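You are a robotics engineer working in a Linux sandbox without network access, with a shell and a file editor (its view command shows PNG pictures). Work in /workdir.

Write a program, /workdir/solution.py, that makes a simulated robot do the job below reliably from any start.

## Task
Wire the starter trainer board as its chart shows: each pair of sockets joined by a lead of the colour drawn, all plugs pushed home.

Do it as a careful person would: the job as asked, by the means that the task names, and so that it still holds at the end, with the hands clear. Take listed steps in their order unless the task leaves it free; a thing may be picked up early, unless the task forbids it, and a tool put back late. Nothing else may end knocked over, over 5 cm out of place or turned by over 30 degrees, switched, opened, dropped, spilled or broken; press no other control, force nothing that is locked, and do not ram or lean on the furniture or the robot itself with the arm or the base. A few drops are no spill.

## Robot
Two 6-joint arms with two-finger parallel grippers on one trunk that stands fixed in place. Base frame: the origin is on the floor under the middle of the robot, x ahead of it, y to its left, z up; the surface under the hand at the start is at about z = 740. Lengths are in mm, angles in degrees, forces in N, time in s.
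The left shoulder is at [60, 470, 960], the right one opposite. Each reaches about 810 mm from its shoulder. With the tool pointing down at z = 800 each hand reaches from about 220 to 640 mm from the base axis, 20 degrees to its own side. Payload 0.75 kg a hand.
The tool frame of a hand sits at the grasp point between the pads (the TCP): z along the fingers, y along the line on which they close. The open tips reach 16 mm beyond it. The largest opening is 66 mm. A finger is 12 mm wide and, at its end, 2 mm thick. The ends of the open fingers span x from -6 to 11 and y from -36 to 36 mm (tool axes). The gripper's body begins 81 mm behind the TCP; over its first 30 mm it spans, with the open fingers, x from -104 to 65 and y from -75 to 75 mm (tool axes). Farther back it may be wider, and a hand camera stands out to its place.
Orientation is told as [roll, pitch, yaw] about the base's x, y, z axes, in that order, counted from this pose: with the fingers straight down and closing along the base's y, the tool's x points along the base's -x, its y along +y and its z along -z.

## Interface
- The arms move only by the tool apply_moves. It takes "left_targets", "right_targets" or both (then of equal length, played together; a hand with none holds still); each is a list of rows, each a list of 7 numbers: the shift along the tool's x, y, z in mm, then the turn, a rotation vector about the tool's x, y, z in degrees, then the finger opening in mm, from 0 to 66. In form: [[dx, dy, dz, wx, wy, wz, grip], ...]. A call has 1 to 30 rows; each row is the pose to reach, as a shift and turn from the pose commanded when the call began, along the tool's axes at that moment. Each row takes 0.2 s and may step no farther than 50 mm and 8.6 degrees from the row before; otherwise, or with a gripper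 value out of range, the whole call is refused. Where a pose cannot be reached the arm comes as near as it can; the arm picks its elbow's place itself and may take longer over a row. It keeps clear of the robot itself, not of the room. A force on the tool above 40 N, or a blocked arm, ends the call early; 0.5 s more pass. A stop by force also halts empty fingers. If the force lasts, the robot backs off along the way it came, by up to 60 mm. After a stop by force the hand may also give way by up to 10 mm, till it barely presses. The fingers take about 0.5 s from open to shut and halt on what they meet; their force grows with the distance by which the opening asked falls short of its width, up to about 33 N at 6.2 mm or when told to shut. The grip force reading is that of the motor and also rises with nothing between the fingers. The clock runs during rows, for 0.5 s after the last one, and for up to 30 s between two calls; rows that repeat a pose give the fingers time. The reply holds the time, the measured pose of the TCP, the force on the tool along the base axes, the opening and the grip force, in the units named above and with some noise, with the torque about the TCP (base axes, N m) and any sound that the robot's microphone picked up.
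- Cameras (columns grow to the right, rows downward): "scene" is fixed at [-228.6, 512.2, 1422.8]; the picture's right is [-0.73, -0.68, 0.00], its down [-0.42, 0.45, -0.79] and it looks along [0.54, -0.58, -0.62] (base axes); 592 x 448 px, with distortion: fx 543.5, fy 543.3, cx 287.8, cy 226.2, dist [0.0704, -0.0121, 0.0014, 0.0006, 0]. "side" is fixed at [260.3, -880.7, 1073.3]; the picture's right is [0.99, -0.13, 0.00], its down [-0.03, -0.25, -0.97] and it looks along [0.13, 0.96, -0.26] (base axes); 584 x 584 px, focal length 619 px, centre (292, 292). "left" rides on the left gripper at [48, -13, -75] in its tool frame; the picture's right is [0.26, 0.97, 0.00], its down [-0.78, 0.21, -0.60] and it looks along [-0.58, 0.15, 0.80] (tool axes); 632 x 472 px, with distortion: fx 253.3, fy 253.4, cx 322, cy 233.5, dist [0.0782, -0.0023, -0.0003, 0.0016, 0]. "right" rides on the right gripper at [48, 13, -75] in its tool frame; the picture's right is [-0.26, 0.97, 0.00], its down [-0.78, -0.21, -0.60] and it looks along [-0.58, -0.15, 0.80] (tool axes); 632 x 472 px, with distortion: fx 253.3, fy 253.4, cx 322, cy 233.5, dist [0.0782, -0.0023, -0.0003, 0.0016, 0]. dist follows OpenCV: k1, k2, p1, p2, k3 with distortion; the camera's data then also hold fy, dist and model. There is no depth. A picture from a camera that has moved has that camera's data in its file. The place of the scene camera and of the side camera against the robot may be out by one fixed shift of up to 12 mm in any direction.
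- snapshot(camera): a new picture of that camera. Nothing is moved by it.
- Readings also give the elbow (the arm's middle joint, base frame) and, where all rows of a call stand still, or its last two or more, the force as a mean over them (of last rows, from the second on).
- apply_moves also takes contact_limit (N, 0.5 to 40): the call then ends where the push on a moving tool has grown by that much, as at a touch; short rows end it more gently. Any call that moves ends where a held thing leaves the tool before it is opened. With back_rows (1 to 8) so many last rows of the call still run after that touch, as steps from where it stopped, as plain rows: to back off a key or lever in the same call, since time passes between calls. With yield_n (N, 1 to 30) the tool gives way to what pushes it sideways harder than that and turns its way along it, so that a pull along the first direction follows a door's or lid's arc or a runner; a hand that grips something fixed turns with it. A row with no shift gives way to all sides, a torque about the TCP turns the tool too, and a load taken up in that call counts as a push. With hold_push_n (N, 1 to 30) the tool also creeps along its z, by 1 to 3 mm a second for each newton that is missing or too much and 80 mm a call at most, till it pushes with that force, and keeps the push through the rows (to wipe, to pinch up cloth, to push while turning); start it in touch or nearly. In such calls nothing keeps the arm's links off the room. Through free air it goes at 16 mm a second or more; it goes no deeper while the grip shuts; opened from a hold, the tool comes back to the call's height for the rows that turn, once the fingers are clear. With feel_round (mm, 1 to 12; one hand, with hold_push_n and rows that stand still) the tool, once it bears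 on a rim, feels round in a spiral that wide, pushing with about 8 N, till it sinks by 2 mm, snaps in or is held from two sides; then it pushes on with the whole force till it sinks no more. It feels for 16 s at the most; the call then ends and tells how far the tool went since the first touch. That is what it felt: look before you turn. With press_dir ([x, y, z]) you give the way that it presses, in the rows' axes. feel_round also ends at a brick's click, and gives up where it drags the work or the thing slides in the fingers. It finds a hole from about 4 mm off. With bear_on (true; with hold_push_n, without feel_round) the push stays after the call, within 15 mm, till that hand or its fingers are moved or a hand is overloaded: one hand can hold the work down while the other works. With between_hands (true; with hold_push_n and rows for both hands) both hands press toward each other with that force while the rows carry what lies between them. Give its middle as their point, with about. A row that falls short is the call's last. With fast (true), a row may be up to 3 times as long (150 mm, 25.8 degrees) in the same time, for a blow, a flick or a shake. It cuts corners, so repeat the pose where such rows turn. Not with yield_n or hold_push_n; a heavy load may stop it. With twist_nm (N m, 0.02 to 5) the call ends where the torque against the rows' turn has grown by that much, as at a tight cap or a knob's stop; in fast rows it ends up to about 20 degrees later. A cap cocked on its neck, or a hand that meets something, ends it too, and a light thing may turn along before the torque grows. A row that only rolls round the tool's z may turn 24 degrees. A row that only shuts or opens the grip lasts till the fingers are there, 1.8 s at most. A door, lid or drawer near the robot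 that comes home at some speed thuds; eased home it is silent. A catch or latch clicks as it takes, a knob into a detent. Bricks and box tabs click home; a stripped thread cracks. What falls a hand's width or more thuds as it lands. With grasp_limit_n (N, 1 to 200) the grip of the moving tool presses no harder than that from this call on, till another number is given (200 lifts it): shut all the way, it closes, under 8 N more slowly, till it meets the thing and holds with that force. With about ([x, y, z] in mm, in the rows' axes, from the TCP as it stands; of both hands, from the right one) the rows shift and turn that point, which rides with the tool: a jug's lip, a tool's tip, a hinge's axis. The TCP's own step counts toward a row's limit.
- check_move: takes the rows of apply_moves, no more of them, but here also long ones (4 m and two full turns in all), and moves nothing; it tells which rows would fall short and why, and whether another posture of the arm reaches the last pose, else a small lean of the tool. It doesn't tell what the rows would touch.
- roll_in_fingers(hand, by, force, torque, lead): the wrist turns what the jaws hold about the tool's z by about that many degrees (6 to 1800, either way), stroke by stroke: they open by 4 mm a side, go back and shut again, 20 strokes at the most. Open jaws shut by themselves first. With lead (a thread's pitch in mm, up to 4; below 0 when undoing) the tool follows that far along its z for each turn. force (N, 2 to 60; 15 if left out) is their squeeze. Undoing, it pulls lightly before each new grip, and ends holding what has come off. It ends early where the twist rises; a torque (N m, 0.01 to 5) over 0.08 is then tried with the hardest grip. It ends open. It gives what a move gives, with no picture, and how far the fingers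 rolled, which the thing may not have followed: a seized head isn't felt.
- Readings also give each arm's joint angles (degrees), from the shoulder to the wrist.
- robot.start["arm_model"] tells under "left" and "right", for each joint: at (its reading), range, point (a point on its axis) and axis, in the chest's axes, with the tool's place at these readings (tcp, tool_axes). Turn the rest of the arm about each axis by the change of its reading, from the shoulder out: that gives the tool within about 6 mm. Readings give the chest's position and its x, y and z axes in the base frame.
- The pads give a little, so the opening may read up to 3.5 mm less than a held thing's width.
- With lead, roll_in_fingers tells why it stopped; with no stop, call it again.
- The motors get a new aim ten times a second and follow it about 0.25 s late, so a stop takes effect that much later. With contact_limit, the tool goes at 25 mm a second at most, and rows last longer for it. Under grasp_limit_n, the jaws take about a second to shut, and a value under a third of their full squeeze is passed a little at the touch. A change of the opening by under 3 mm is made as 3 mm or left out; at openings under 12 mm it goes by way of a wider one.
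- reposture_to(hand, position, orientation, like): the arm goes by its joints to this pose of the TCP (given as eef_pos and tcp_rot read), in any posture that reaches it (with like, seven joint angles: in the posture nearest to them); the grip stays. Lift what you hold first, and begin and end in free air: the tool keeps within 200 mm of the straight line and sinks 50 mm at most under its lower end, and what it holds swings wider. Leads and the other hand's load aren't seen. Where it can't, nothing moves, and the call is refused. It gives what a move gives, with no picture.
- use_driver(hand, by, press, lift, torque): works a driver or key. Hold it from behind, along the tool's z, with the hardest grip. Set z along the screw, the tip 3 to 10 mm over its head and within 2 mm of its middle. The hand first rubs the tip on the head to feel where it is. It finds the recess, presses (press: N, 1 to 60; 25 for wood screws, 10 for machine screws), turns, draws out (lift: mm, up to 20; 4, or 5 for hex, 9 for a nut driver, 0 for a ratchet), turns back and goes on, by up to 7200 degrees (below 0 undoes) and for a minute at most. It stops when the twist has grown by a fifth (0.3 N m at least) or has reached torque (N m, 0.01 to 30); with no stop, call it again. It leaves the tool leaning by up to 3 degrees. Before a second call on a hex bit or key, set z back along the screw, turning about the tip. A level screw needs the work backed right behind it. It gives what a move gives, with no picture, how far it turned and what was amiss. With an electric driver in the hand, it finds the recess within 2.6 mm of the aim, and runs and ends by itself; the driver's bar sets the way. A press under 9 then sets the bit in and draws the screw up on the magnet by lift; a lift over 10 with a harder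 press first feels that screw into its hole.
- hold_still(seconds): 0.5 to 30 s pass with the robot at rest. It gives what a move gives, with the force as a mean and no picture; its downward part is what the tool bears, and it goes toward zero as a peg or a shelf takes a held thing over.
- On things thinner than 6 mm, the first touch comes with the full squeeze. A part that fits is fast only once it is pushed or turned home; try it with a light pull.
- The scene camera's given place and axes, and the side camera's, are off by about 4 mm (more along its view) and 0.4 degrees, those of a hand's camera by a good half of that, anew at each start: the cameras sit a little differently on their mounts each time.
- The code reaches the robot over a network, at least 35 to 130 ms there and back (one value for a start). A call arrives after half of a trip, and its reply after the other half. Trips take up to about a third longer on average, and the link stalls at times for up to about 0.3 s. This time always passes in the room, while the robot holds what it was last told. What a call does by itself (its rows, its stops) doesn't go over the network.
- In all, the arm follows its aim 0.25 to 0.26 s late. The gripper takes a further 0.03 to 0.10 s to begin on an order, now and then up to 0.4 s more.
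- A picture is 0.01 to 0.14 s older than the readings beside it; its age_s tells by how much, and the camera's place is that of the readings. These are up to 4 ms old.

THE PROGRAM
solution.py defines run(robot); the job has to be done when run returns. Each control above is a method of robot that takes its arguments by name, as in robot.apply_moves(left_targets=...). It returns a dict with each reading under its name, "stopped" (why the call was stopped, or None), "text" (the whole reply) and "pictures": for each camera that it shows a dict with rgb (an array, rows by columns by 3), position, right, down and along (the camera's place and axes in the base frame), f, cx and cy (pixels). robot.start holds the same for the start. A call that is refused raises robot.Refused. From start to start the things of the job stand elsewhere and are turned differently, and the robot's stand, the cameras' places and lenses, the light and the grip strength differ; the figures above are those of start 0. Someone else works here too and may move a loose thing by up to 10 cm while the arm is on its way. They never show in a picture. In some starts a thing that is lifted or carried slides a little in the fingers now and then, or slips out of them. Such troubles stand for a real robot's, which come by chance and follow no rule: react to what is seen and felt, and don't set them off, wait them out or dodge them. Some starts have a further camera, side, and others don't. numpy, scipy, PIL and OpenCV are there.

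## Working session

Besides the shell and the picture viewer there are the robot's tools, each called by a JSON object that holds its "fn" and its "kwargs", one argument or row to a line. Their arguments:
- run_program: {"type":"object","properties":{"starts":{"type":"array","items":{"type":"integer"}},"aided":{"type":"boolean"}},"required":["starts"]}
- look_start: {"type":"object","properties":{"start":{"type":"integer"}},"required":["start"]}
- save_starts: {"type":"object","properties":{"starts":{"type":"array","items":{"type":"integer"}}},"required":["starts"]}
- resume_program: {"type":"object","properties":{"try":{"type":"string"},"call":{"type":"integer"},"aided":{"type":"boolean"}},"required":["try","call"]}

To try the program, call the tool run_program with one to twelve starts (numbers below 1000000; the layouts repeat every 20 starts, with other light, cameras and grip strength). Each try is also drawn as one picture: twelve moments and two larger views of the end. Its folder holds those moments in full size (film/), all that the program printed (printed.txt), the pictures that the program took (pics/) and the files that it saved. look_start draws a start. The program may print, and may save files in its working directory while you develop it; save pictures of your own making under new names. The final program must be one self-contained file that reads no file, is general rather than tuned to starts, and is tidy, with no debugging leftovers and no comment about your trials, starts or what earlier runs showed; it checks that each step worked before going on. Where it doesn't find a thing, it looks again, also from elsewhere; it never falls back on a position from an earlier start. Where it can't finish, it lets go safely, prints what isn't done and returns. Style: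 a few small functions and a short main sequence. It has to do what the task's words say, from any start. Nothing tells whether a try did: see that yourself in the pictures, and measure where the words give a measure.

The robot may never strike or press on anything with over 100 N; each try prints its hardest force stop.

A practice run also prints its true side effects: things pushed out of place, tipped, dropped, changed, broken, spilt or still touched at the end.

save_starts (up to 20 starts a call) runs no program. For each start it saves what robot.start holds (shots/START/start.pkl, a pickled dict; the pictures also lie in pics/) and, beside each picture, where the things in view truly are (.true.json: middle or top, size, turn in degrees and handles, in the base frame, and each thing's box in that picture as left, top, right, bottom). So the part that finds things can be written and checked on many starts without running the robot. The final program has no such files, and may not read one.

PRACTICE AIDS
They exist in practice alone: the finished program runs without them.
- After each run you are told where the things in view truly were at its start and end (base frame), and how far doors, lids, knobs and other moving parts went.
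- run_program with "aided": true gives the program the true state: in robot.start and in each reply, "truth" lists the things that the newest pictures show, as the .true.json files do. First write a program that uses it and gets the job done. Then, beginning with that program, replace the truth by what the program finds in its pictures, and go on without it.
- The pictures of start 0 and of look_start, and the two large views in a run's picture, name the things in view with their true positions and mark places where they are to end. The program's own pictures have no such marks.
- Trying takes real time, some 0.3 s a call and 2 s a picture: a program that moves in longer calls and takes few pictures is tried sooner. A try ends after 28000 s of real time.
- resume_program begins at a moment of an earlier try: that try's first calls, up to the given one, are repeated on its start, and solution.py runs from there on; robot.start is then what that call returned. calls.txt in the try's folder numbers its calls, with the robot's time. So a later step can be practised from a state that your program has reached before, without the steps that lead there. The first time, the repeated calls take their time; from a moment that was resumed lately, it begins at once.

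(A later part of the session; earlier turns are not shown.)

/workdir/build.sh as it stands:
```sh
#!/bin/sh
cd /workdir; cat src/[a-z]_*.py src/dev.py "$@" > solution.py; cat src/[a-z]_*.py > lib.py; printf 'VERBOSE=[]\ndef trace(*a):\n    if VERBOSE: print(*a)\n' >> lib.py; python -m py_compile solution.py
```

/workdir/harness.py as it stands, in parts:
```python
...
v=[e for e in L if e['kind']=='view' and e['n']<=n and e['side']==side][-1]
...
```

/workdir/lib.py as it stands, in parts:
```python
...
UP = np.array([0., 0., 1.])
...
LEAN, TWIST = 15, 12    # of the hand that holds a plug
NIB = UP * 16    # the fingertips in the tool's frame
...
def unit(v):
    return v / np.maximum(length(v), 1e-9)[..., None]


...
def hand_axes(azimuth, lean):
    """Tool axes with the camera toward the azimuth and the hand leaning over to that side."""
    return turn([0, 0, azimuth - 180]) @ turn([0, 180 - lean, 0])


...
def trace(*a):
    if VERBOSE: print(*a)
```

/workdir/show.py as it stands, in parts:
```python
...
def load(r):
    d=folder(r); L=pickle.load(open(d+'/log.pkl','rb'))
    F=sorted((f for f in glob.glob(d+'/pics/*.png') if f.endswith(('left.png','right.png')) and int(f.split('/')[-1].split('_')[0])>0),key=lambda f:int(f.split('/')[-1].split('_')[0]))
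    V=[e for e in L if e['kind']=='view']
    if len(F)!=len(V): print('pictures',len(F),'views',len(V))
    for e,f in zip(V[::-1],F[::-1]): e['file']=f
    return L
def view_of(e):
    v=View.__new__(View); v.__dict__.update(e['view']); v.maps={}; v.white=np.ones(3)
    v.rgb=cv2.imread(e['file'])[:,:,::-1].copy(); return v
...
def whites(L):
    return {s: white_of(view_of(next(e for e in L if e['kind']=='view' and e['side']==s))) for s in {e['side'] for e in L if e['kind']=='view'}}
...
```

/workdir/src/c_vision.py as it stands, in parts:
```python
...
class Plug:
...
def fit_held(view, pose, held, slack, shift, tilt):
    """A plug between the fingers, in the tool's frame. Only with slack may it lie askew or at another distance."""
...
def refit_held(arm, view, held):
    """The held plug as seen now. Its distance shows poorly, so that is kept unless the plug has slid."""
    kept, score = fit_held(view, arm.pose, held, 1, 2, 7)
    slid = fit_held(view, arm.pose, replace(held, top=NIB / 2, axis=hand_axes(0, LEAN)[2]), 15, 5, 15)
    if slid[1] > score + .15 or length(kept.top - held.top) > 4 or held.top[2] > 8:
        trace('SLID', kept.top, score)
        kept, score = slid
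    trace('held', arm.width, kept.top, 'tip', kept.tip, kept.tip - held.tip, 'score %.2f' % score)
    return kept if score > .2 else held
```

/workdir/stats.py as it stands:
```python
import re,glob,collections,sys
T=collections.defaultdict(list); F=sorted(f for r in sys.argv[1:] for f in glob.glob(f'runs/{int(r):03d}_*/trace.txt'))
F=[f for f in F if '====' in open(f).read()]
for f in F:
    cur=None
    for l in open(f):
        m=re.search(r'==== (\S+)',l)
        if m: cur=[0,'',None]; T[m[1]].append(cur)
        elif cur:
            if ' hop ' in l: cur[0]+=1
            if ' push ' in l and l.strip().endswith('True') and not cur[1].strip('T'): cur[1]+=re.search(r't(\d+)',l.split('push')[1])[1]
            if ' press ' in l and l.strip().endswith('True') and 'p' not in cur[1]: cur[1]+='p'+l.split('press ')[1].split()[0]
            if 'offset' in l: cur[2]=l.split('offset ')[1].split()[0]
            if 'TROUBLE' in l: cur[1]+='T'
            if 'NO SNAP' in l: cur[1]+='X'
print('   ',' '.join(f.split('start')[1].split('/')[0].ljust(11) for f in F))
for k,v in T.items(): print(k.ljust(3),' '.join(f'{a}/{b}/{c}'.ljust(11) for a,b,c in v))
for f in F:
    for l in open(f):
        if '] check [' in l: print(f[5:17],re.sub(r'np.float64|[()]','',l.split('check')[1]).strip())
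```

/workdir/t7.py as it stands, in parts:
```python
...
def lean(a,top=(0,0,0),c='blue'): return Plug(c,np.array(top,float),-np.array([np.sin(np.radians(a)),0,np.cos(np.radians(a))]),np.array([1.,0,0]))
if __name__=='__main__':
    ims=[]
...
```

View /workdir/v/a.png

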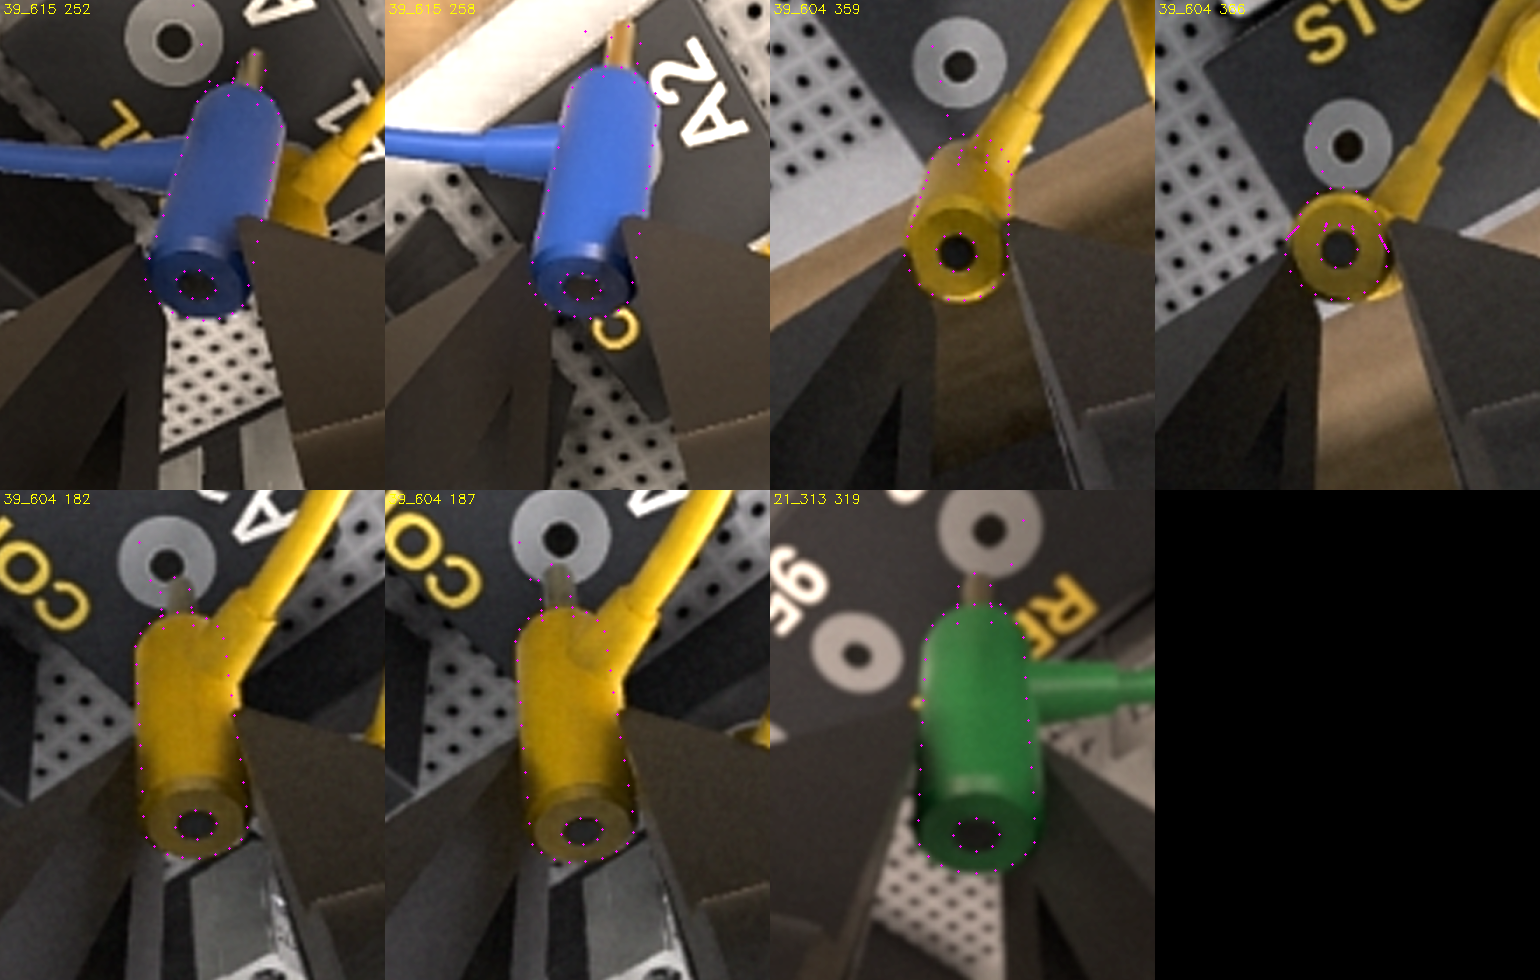

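```bash
cd /workdir && sed -i 's/replace(held, top=NIB \/ 2, axis=hand_axes(0, LEAN)\[2\])/replace(held, top=NIB \/ 4, axis=UP @ hand_axes(0, LEAN))/' src/c_vision.py && ./build.sh && python t7.py | cut -c1-42 && cat > t6.py <<'E'
from show import *
from multiprocessing import Pool
def one(r):
    L=load(r); W=whites(L); out=[]; colour=None; V={e['n']:e for e in L if e['kind']=='view'}
    for t in L:
        if t['kind']!='trace': continue
        a=t['args']
        if a[0]=='====': colour=a[3]; name=a[1]
        if a[0]=='held' and t['n'] in V:
            e=V[t['n']]; v=view_of(e); v.white=W[e['side']]
            top,tip=a[2],a[4]; held=Plug(colour,top,unit(top-tip),np.array([1.,0,0]))
            s,sc=fit_held(v,e['pose'],held,1,2,7); f,b=fit_held(v,e['pose'],replace(held,top=NIB/4,axis=UP@hand_axes(0,LEAN)),15,5,15)
            out.append((r,t['n'],name,colour,sc,b,f.top[2],f.tip-s.tip,s.tip-held.tip))
    return out
if __name__=='__main__':
    rs=[f"{int(d[5:8])}_{d[14:]}" for b in (24,27,30,35,39) for d in sorted(glob.glob(f'runs/{b:03d}_*')) if glob.glob(d+'/pics/*1_right.png') and glob.glob(d+'/log.pkl')]
    with Pool(2) as P: O=sum(P.map(one,rs),[])
    g=np.array([o[5]-o[4] for o in O]); d=np.array([o[6] for o in O]); T=np.array([o[7] for o in O])
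    print(len(O),'gain',np.percentile(g,[0,1,50,90,99]),'top z',np.percentile(d,[1,10,50,90,99]),'tip',T.mean(0),T.std(0),'tight vs old',np.abs([o[8] for o in O]).max(0))
    for i in np.argsort(-g)[:6]: print(*O[i][:4],'%.2f %.2f %.1f'%O[i][4:7],O[i][7])
E
python t6.py;  python harness.py 39_615 249 'held=Plug("blue",np.zeros(3),-np.array([.259,0,.966]),np.array([1.,0,0])); S=np.array([372.73,-145.56,778.])
    held=refit_held(arm,arm.look(),held)
    push_in(arm,*set_in(arm,held,-110,S),S); arm.let_go(heading(-20))
    press_top(arm,replace(held,top=S+UP*(BODY if arm.snapped else BODY+2),axis=UP),-130); arm.rise(CARRY_Z); arm.look()'
```

```text
dir 289  13.5 [13. 10. 57.] 0.63 |  13.5 [
dir 295  13.9 [17.  9. 57.] 0.57 |  13.9 [
042 289  17.5 [11. 11. 61.] 0.62 |  17.5 [
044 289  17.5 [11. 11. 61.] 0.62 |  17.5 [
044 292  14.8 [12. 11. 59.] 0.57 |  14.8 [
044 299  13.7 [16.  9. 57.] 0.65 |  13.7 [
044 307  14.0 [17.  7. 57.] 0.64 |  14.0 [
044 313  14.0 [16.  7. 58.] 0.62 |  14.0 [
044 319  14.1 [18.  4. 57.] 0.64 |  14.1 [
046 289  17.5 [11. 11. 61.] 0.62 |  17.5 [
046 292  15.1 [12. 11. 59.] 0.55 |  15.1 [
dir 402  12.2 [ 3.  1. 58.] 0.52 |  12.2 [
dir 409  11.1 [-6. -5. 54.] 0.59 |  11.1 [
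043 401  11.8 [ 3.  0. 57.] 0.48 |  11.8 [
045 402  12.0 [ 3.  1. 58.] 0.47 |  12.0 [
045 405  11.8 [ 3. -0. 57.] 0.59 |  11.8 [
741 gain [-0.01 -0.    0.01  0.04  0.08] top z [-1.61  0.47  2.51  4.56  6.57] tip [0.02 0.05 2.41] [1.   0.71 0.98] tight vs old [0.1  0.09 0.08]
39_615 252 A2 blue 0.34 0.63 13.5 [10.78  5.99  6.89]
39_615 258 A2 blue 0.32 0.57 13.9 [12.95  5.7   5.52]
24_513 437 0A blue 0.41 0.53 6.2 [1.09 0.93 4.53]
35_539 567 0A blue 0.41 0.50 6.5 [0.88 1.16 4.76]
24_514 418 0A blue 0.46 0.55 6.7 [0.9  1.22 4.62]
39_613 591 0A blue 0.47 0.55 5.1 [0.49 0.71 3.97]
[[-0.25 -2.3  -0.48 -0.32 -0.53 -0.73]
 [ 0.14 -0.12  0.45  0.67  0.2   0.39]]
```

{"fn": "resume_program", "kwargs": {
  "try": "039_start615",
  "call": 249
}}

```text
start 615: the program ran to its end; ended at 401 s after 28 calls; force stops 0; side effects: none; picture: runs/047_start615/film.png
truly, at the start (base frame, mm): red patch lead middle [237.0, 323.0, 750.0]; red banana plug middle [255.0, 220.0, 769.0], turned 180.0 degrees; red patch lead middle [309.0, 323.0, 750.0]; red banana plug middle [291.0, 220.0, 769.0], turned 180.0 degrees; red banana plug middle [327.0, 220.0, 769.0], turned 180.0 degrees; blue patch lead middle [381.0, 323.0, 750.0]; blue banana plug middle [363.0, 220.0, 769.0], turned 180.0 degrees; blue banana plug middle [399.0, 220.0, 769.0], turned 180.0 degrees; green patch lead middle [453.0, 323.0, 750.0]; green banana plug middle [435.0, 220.0, 769.0], turned 180.0 degrees; green banana plug middle [471.0, 220.0, 769.0], turned 180.0 degrees; yellow patch lead middle [237.0, -323.0, 750.0]; yellow banana plug middle [219.0, -220.0, 769.0], turned 0.0 degrees; yellow banana plug middle [255.0, -220.0, 769.0], turned 0.0 degrees; yellow patch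 lead middle [309.0, -323.0, 750.0]; yellow banana plug middle [291.0, -220.0, 769.0], turned 0.0 degrees
truly, at the end (base frame, mm): red patch lead middle [237.0, 323.0, 750.0]; red banana plug middle [219.0, 220.0, 769.0], turned 180.0 degrees; red banana plug middle [255.0, 220.0, 769.0], turned 180.0 degrees; red patch lead middle [309.0, 323.0, 750.0]; red banana plug middle [291.0, 220.0, 769.0], turned 180.0 degrees; red banana plug middle [327.0, 220.0, 769.0], turned 180.0 degrees; blue patch lead middle [381.0, 323.0, 750.0]; blue banana plug middle [363.0, 220.0, 769.0], turned 180.0 degrees; blue banana plug middle [399.0, 220.0, 769.0], turned 180.0 degrees; green patch lead middle [453.0, 323.0, 750.0]; green banana plug middle [435.0, 220.0, 769.0], turned 180.0 degrees; green banana plug middle [471.0, 220.0, 769.0], turned 180.0 degrees; yellow patch lead middle [270.0, -127.0, 770.0]; yellow banana plug middle [270.0, -15.0, 785.0], turned -18.0 degrees; yellow banana plug middle [374.0, -66.0, 785.0], turned -46.0 degrees; yellow patch lead middle [300.0, -207.0, 769.0]
[ 457.5 -237.6  816.6]
SLID [ 2.1 -0.6  1.2] 0.2695034069602179
held 10.6 [ 1.5 -0.6 17.6] tip [11.  11.  61.1] [-0.9 11.  16.7] score 0.63
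SLID [ 1.6 -0.5 17.8] 0.4520706442188559
held 10.6 [ 3.5  0.  13.7] tip [13.  10.8 57.4] [ 2.  -0.2 -3.8] score 0.63
ring [-1.  -0.4  0. ]
settle 1 [-0.1 -0.3 -0.8]
hop 0 ring 0 pushed [-2.1 -2.2 -6.6]
push t12 [ -1.5  -1.1 -11.6] [-1.2, 0.0, 16.3] 33.0 False
push t12 [ -1.4  -1.5 -12.7] [10.2, 12.0, 4.7] 32.9 False
push t14 [ -1.3  -1.4 -13.6] [7.5, 11.8, 7.6] 33.4 False
rose 28.20763665901734 [-0.3, -2.4, -7.2] [-1.7 -1.8 28.2]
locate [ 371.4 -146.4  810. ] [-0. -0.  1.] foot [-0.8  0.2 -0. ] boot 4 score 0.40
settle 1 [-0.3  0.3 -2.2]
press 6 [0.4 0.9 0.8] [1.5, 1.4, 15.5] False
press 6 [0.  1.  0.7] [2.1, 2.8, 14.3] False
press 12 [0.2 0.3 0.3] [4.7, 3.9, 17.7] False
press 16 [ 0.  -0.4 -0.7] [-1.4, -2.7, 18.5] False
press 20 [ 0.2 -0.4 -3.4] [3.4, 3.6, 23.6] True
press 20 [ 0.8  0.3 -3.6] [6.7, 5.0, 32.0] True
```

```bash
cd /workdir && ./build.sh && df -h . | tail -1
```

```text
/dev/vda        252G  8.1G   74G  10% /
```

{"fn": "run_program", "kwargs": {
  "starts": [604,615,617,618,619,620,621,622]
}}

```text
start 604: the program ran to its end; ended at 1023 s after 749 calls; force stops 0; side effects: none; picture: runs/048_start604/film.png
truly, at the start (base frame, mm): red patch lead middle [237.0, 323.0, 750.0]; red banana plug middle [219.0, 220.0, 769.0], turned 180.0 degrees; red banana plug middle [255.0, 220.0, 769.0], turned 180.0 degrees; red patch lead middle [309.0, 323.0, 750.0]; red banana plug middle [291.0, 220.0, 769.0], turned 180.0 degrees; red banana plug middle [327.0, 220.0, 769.0], turned 180.0 degrees; blue patch lead middle [381.0, 323.0, 750.0]; blue banana plug middle [363.0, 220.0, 769.0], turned 180.0 degrees; blue banana plug middle [399.0, 220.0, 769.0], turned 180.0 degrees; green patch lead middle [453.0, 323.0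, 750.0]; green banana plug middle [435.0, 220.0, 769.0], turned 180.0 degrees; green banana plug middle [471.0, 220.0, 769.0], turned 180.0 degrees; yellow patch lead middle [237.0, -323.0, 750.0]; yellow banana plug middle [219.0, -220.0, 769.0], turned 0.0 degrees; yellow banana plug middle [255.0, -220.0, 769.0], turned 0.0 degrees; yellow patch lead middle [309.0, -323.0, 750.0]
truly, at the end (base frame, mm): red patch lead middle [289.0, 114.0, 766.0]; red banana plug middle [374.0, 18.0, 785.0], turned -98.0 degrees; red banana plug middle [374.0, 148.0, 785.0], turned -149.0 degrees; red patch lead middle [287.0, 28.0, 775.0]; red banana plug middle [374.0, -38.0, 785.0], turned -73.0 degrees; red banana plug middle [374.0, 120.0, 785.0], turned -31.0 degrees; blue patch lead middle [358.0, 179.0, 787.0]; blue banana plug middle [270.0, 125.0, 785.0], turned 160.0 degrees; blue banana plug middle [374.0, 92.0, 785.0], turned -152.0 degrees; green patch lead middle [370.0, 130.0, 785.0]; green banana plug middle [270.0, 95.0, 785.0], turned 122.0 degrees; green banana plug middle [374.0, -10.0, 785.0], turned 151.0 degrees; yellow patch lead middle [272.0, -128.0, 766.0]; yellow banana plug middle [270.0, -15.0, 785.0], turned -18.0 degrees; yellow banana plug middle [374.0, -66.0, 785.0], turned -48.0 degrees; yellow patch lead middle [296.0, -207.0, 771.0]

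start 615: the program ran to its end; ended at 1052 s after 734 calls; force stops 0; side effects: none; picture: runs/048_start615/film.png
truly, at the start (base frame, mm): red patch lead middle [237.0, 323.0, 750.0]; red banana plug middle [255.0, 220.0, 769.0], turned 180.0 degrees; red patch lead middle [309.0, 323.0, 750.0]; red banana plug middle [291.0, 220.0, 769.0], turned 180.0 degrees; red banana plug middle [327.0, 220.0, 769.0], turned 180.0 degrees; blue patch lead middle [381.0, 323.0, 750.0]; blue banana plug middle [363.0, 220.0, 769.0], turned 180.0 degrees; blue banana plug middle [399.0, 220.0, 769.0], turned 180.0 degrees; green patch lead middle [453.0, 323.0, 750.0]; green banana plug middle [435.0, 220.0, 769.0], turned 180.0 degrees; green banana plug middle [471.0, 220.0, 769.0], turned 180.0 degrees; yellow patch lead middle [237.0, -323.0, 750.0]; yellow banana plug middle [219.0, -220.0, 769.0], turned 0.0 degrees; yellow banana plug middle [255.0, -220.0, 769.0], turned 0.0 degrees; yellow patch lead middle [309.0, -323.0, 750.0]; yellow banana plug middle [291.0, -220.0, 769.0], turned 0.0 degrees
truly, at the end (base frame, mm): red patch lead middle [286.0, 110.0, 766.0]; red banana plug middle [374.0, 18.0, 785.0], turned -89.0 degrees; red banana plug middle [374.0, 148.0, 785.0], turned -138.0 degrees; red patch lead middle [288.0, 28.0, 775.0]; red banana plug middle [374.0, -38.0, 785.0], turned -72.0 degrees; red banana plug middle [374.0, 120.0, 785.0], turned -30.0 degrees; blue patch lead middle [358.0, 182.0, 785.0]; blue banana plug middle [270.0, 125.0, 785.0], turned 160.0 degrees; blue banana plug middle [374.0, 92.0, 785.0], turned -153.0 degrees; green patch lead middle [369.0, 130.0, 783.0]; green banana plug middle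 [270.0, 95.0, 785.0], turned 121.0 degrees; green banana plug middle [374.0, -10.0, 785.0], turned 151.0 degrees; yellow patch lead middle [270.0, -127.0, 766.0]; yellow banana plug middle [270.0, -15.0, 785.0], turned -20.0 degrees; yellow banana plug middle [374.0, -66.0, 785.0], turned -46.0 degrees; yellow patch lead middle [298.0, -208.0, 770.0]

start 617: the program ran to its end; ended at 1059 s after 796 calls; force stops 0; side effects: none; picture: runs/048_start617/film.png
truly, at the start (base frame, mm): red patch lead middle [237.0, 323.0, 750.0]; red banana plug middle [219.0, 220.0, 769.0], turned 180.0 degrees; red banana plug middle [255.0, 220.0, 769.0], turned 180.0 degrees; red patch lead middle [309.0, 323.0, 750.0]; red banana plug middle [291.0, 220.0, 769.0], turned 180.0 degrees; red banana plug middle [327.0, 220.0, 769.0], turned 180.0 degrees; blue patch lead middle [381.0, 323.0, 750.0]; blue banana plug middle [363.0, 220.0, 769.0], turned 180.0 degrees; blue banana plug middle [399.0, 220.0, 769.0], turned 180.0 degrees; green patch lead middle [453.0, 323.0, 750.0]; green banana plug middle [435.0, 220.0, 769.0], turned 180.0 degrees; green banana plug middle [471.0, 220.0, 769.0], turned 180.0 degrees; yellow patch lead middle [237.0, -323.0, 750.0]; yellow banana plug middle [219.0, -220.0, 769.0], turned 0.0 degrees; yellow banana plug middle [255.0, -220.0, 769.0], turned 0.0 degrees; yellow patch lead middle [309.0, -323.0, 750.0]
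truly, at the end (base frame, mm): red patch lead middle [281.0, 108.0, 766.0]; red banana plug middle [374.0, 18.0, 785.0], turned -101.0 degrees; red banana plug middle [374.0, 148.0, 785.0], turned -125.0 degrees; red patch lead middle [288.0, 28.0, 775.0]; red banana plug middle [374.0, -38.0, 785.0], turned -71.0 degrees; red banana plug middle [374.0, 120.0, 785.0], turned -31.0 degrees; blue patch lead middle [356.0, 189.0, 779.0]; blue banana plug middle [270.0, 125.0, 785.0], turned 160.0 degrees; blue banana plug middle [374.0, 92.0, 785.0], turned -152.0 degrees; green patch lead middle [370.0, 128.0, 775.0]; green banana plug middle [270.0, 95.0, 785.0], turned 123.0 degrees; green banana plug middle [374.0, -10.0, 785.0], turned 148.0 degrees; yellow patch lead middle [269.0, -125.0, 765.0]; yellow banana plug middle [270.0, -15.0, 785.0], turned -27.0 degrees; yellow banana plug middle [374.0, -66.0, 785.0], turned -46.0 degrees; yellow patch lead middle [296.0, -208.0, 771.0]

start 618: the program ran to its end; ended at 1014 s after 727 calls; force stops 0; side effects: none; picture: runs/048_start618/film.png
truly, at the start (base frame, mm): red patch lead middle [237.0, 323.0, 750.0]; red banana plug middle [219.0, 220.0, 769.0], turned -180.0 degrees; red banana plug middle [255.0, 220.0, 769.0], turned 180.0 degrees; red patch lead middle [309.0, 323.0, 750.0]; red banana plug middle [291.0, 220.0, 769.0], turned -180.0 degrees; red banana plug middle [327.0, 220.0, 769.0], turned 180.0 degrees; blue patch lead middle [381.0, 323.0, 750.0]; blue banana plug middle [363.0, 220.0, 769.0], turned -180.0 degrees; blue banana plug middle [399.0, 220.0, 769.0], turned 180.0 degrees; green patch lead middle [453.0, 323.0, 750.0]; green banana plug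 middle [435.0, 220.0, 769.0], turned -180.0 degrees; green banana plug middle [471.0, 220.0, 769.0], turned 180.0 degrees; yellow patch lead middle [237.0, -323.0, 750.0]; yellow banana plug middle [219.0, -220.0, 769.0], turned 0.0 degrees; yellow banana plug middle [255.0, -220.0, 769.0], turned 0.0 degrees; yellow patch lead middle [309.0, -323.0, 750.0]
truly, at the end (base frame, mm): red patch lead middle [287.0, 111.0, 766.0]; red banana plug middle [374.0, 18.0, 785.0], turned -86.0 degrees; red banana plug middle [374.0, 148.0, 785.0], turned -142.0 degrees; red patch lead middle [287.0, 29.0, 776.0]; red banana plug middle [374.0, -38.0, 785.0], turned -76.0 degrees; red banana plug middle [374.0, 120.0, 785.0], turned -31.0 degrees; blue patch lead middle [360.0, 182.0, 786.0]; blue banana plug middle [270.0, 125.0, 785.0], turned 157.0 degrees; blue banana plug middle [374.0, 92.0, 785.0], turned -152.0 degrees; green patch lead middle [370.0, 129.0, 783.0]; green banana plug middle [270.0, 95.0, 785.0], turned 120.0 degrees; green banana plug middle [374.0, -10.0, 785.0], turned 150.0 degrees; yellow patch lead middle [266.0, -123.0, 765.0]; yellow banana plug middle [270.0, -15.0, 785.0], turned -32.0 degrees; yellow banana plug middle [374.0, -66.0, 785.0], turned -44.0 degrees; yellow patch lead middle [298.0, -208.0, 770.0]

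start 619: the program ran to its end; ended at 1128 s after 800 calls; force stops 0; side effects: none; picture: runs/048_start619/film.png
truly, at the start (base frame, mm): red patch lead middle [237.0, 323.0, 750.0]; red banana plug middle [219.0, 220.0, 769.0], turned -180.0 degrees; red banana plug middle [255.0, 220.0, 769.0], turned 180.0 degrees; red patch lead middle [309.0, 323.0, 750.0]; red banana plug middle [291.0, 220.0, 769.0], turned -180.0 degrees; red banana plug middle [327.0, 220.0, 769.0], turned 180.0 degrees; blue patch lead middle [381.0, 323.0, 750.0]; blue banana plug middle [363.0, 220.0, 769.0], turned -180.0 degrees; blue banana plug middle [399.0, 220.0, 769.0], turned 180.0 degrees; green patch lead middle [453.0, 323.0, 750.0]; green banana plug middle [435.0, 220.0, 769.0], turned -180.0 degrees; green banana plug middle [471.0, 220.0, 769.0], turned 180.0 degrees; yellow patch lead middle [237.0, -323.0, 750.0]; yellow banana plug middle [219.0, -220.0, 769.0], turned 0.0 degrees; yellow banana plug middle [255.0, -220.0, 769.0], turned 0.0 degrees; yellow patch lead middle [309.0, -323.0, 750.0]
truly, at the end (base frame, mm): red patch lead middle [287.0, 111.0, 766.0]; red banana plug middle [374.0, 18.0, 785.0], turned -87.0 degrees; red banana plug middle [374.0, 148.0, 785.0], turned -144.0 degrees; red patch lead middle [286.0, 29.0, 776.0]; red banana plug middle [374.0, -38.0, 785.0], turned -74.0 degrees; red banana plug middle [374.0, 120.0, 785.0], turned -35.0 degrees; blue patch lead middle [360.0, 178.0, 788.0]; blue banana plug middle [270.0, 125.0, 785.0], turned 158.0 degrees; blue banana plug middle [374.0, 92.0, 785.0], turned -153.0 degrees; green patch lead middle [372.0, 129.0, 787.0]; green banana plug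 middle [270.0, 95.0, 785.0], turned 119.0 degrees; green banana plug middle [374.0, -10.0, 785.0], turned 150.0 degrees; yellow patch lead middle [267.0, -124.0, 765.0]; yellow banana plug middle [270.0, -15.0, 785.0], turned -28.0 degrees; yellow banana plug middle [374.0, -66.0, 785.0], turned -45.0 degrees; yellow patch lead middle [298.0, -208.0, 770.0]

start 620: the program ran to its end; ended at 1039 s after 712 calls; force stops 0; side effects: none; picture: runs/048_start620/film.png
truly, at the start (base frame, mm): red patch lead middle [237.0, 323.0, 750.0]; red banana plug middle [219.0, 220.0, 769.0], turned -180.0 degrees; red banana plug middle [255.0, 220.0, 769.0], turned 180.0 degrees; red patch lead middle [309.0, 323.0, 750.0]; red banana plug middle [291.0, 220.0, 769.0], turned -180.0 degrees; red banana plug middle [327.0, 220.0, 769.0], turned 180.0 degrees; blue patch lead middle [381.0, 323.0, 750.0]; blue banana plug middle [363.0, 220.0, 769.0], turned -180.0 degrees; blue banana plug middle [399.0, 220.0, 769.0], turned 180.0 degrees; green patch lead middle [453.0, 323.0, 750.0]; green banana plug middle [435.0, 220.0, 769.0], turned -180.0 degrees; green banana plug middle [471.0, 220.0, 769.0], turned 180.0 degrees; yellow patch lead middle [237.0, -323.0, 750.0]; yellow banana plug middle [219.0, -220.0, 769.0], turned 0.0 degrees; yellow banana plug middle [255.0, -220.0, 769.0], turned 0.0 degrees; yellow patch lead middle [309.0, -323.0, 750.0]
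truly, at the end (base frame, mm): red patch lead middle [285.0, 113.0, 765.0]; red banana plug middle [374.0, 18.0, 785.0], turned -103.0 degrees; red banana plug middle [374.0, 148.0, 785.0], turned -139.0 degrees; red patch lead middle [283.0, 29.0, 775.0]; red banana plug middle [374.0, -38.0, 785.0], turned -72.0 degrees; red banana plug middle [374.0, 120.0, 785.0], turned -43.0 degrees; blue patch lead middle [359.0, 184.0, 784.0]; blue banana plug middle [270.0, 125.0, 785.0], turned 158.0 degrees; blue banana plug middle [374.0, 91.0, 785.0], turned -152.0 degrees; green patch lead middle [369.0, 129.0, 782.0]; green banana plug middle [270.0, 95.0, 785.0], turned 119.0 degrees; green banana plug middle [374.0, -10.0, 785.0], turned 149.0 degrees; yellow patch lead middle [268.0, -125.0, 765.0]; yellow banana plug middle [270.0, -15.0, 785.0], turned -26.0 degrees; yellow banana plug middle [374.0, -66.0, 785.0], turned -46.0 degrees; yellow patch lead middle [300.0, -208.0, 770.0]

start 621: the program ran to its end; ended at 1029 s after 717 calls; force stops 0; side effects: none; picture: runs/048_start621/film.png
truly, at the start (base frame, mm): red patch lead middle [237.0, 323.0, 750.0]; red banana plug middle [219.0, 220.0, 769.0], turned -180.0 degrees; red banana plug middle [255.0, 220.0, 769.0], turned 180.0 degrees; red patch lead middle [309.0, 323.0, 750.0]; red banana plug middle [291.0, 220.0, 769.0], turned -180.0 degrees; red banana plug middle [327.0, 220.0, 769.0], turned 180.0 degrees; blue patch lead middle [381.0, 323.0, 750.0]; blue banana plug middle [363.0, 220.0, 769.0], turned -180.0 degrees; blue banana plug middle [399.0, 220.0, 769.0], turned 180.0 degrees; green patch lead middle [453.0, 323.0, 750.0]; green banana plug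 middle [435.0, 220.0, 769.0], turned -180.0 degrees; green banana plug middle [471.0, 220.0, 769.0], turned 180.0 degrees; yellow patch lead middle [237.0, -323.0, 750.0]; yellow banana plug middle [219.0, -220.0, 769.0], turned 0.0 degrees; yellow banana plug middle [255.0, -220.0, 769.0], turned 0.0 degrees; yellow patch lead middle [309.0, -323.0, 750.0]
truly, at the end (base frame, mm): red patch lead middle [282.0, 110.0, 766.0]; red banana plug middle [374.0, 18.0, 785.0], turned -102.0 degrees; red banana plug middle [374.0, 148.0, 785.0], turned -128.0 degrees; red patch lead middle [287.0, 28.0, 777.0]; red banana plug middle [374.0, -38.0, 785.0], turned -73.0 degrees; red banana plug middle [374.0, 120.0, 785.0], turned -33.0 degrees; blue patch lead middle [357.0, 188.0, 784.0]; blue banana plug middle [270.0, 125.0, 785.0], turned 159.0 degrees; blue banana plug middle [374.0, 92.0, 785.0], turned -151.0 degrees; green patch lead middle [369.0, 130.0, 780.0]; green banana plug middle [270.0, 95.0, 785.0], turned 121.0 degrees; green banana plug middle [374.0, -10.0, 785.0], turned 154.0 degrees; yellow patch lead middle [271.0, -127.0, 766.0]; yellow banana plug middle [270.0, -15.0, 785.0], turned -16.0 degrees; yellow banana plug middle [374.0, -66.0, 785.0], turned -45.0 degrees; yellow patch lead middle [296.0, -207.0, 770.0]

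start 622: the program ran to its end; ended at 969 s after 710 calls; force stops 0; side effects: none; picture: runs/048_start622/film.png
truly, at the start (base frame, mm): red patch lead middle [237.0, 323.0, 750.0]; red banana plug middle [255.0, 220.0, 769.0], turned 180.0 degrees; red patch lead middle [309.0, 323.0, 750.0]; red banana plug middle [291.0, 220.0, 769.0], turned 180.0 degrees; red banana plug middle [327.0, 220.0, 769.0], turned 180.0 degrees; blue patch lead middle [381.0, 323.0, 750.0]; blue banana plug middle [363.0, 220.0, 769.0], turned 180.0 degrees; blue banana plug middle [399.0, 220.0, 769.0], turned 180.0 degrees; green patch lead middle [453.0, 323.0, 750.0]; green banana plug middle [435.0, 220.0, 769.0], turned 180.0 degrees; green banana plug middle [471.0, 220.0, 769.0], turned 180.0 degrees; yellow patch lead middle [237.0, -323.0, 750.0]; yellow banana plug middle [219.0, -220.0, 769.0], turned 0.0 degrees; yellow banana plug middle [255.0, -220.0, 769.0], turned 0.0 degrees; yellow patch lead middle [309.0, -323.0, 750.0]; yellow banana plug middle [291.0, -220.0, 769.0], turned 0.0 degrees
truly, at the end (base frame, mm): red patch lead middle [286.0, 110.0, 766.0]; red banana plug middle [374.0, 18.0, 785.0], turned -90.0 degrees; red banana plug middle [374.0, 148.0, 785.0], turned -139.0 degrees; red patch lead middle [283.0, 29.0, 775.0]; red banana plug middle [374.0, -38.0, 785.0], turned -73.0 degrees; red banana plug middle [374.0, 120.0, 785.0], turned -44.0 degrees; blue patch lead middle [359.0, 182.0, 785.0]; blue banana plug middle [270.0, 125.0, 785.0], turned 160.0 degrees; blue banana plug middle [374.0, 92.0, 785.0], turned -152.0 degrees; green patch lead middle [370.0, 129.0, 783.0]; green banana plug middle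 [270.0, 95.0, 785.0], turned 120.0 degrees; green banana plug middle [374.0, -10.0, 785.0], turned 150.0 degrees; yellow patch lead middle [269.0, -126.0, 766.0]; yellow banana plug middle [270.0, -15.0, 785.0], turned -24.0 degrees; yellow banana plug middle [374.0, -66.0, 785.0], turned -45.0 degrees; yellow patch lead middle [299.0, -209.0, 770.0]
664 ('NO SNAP',)
```

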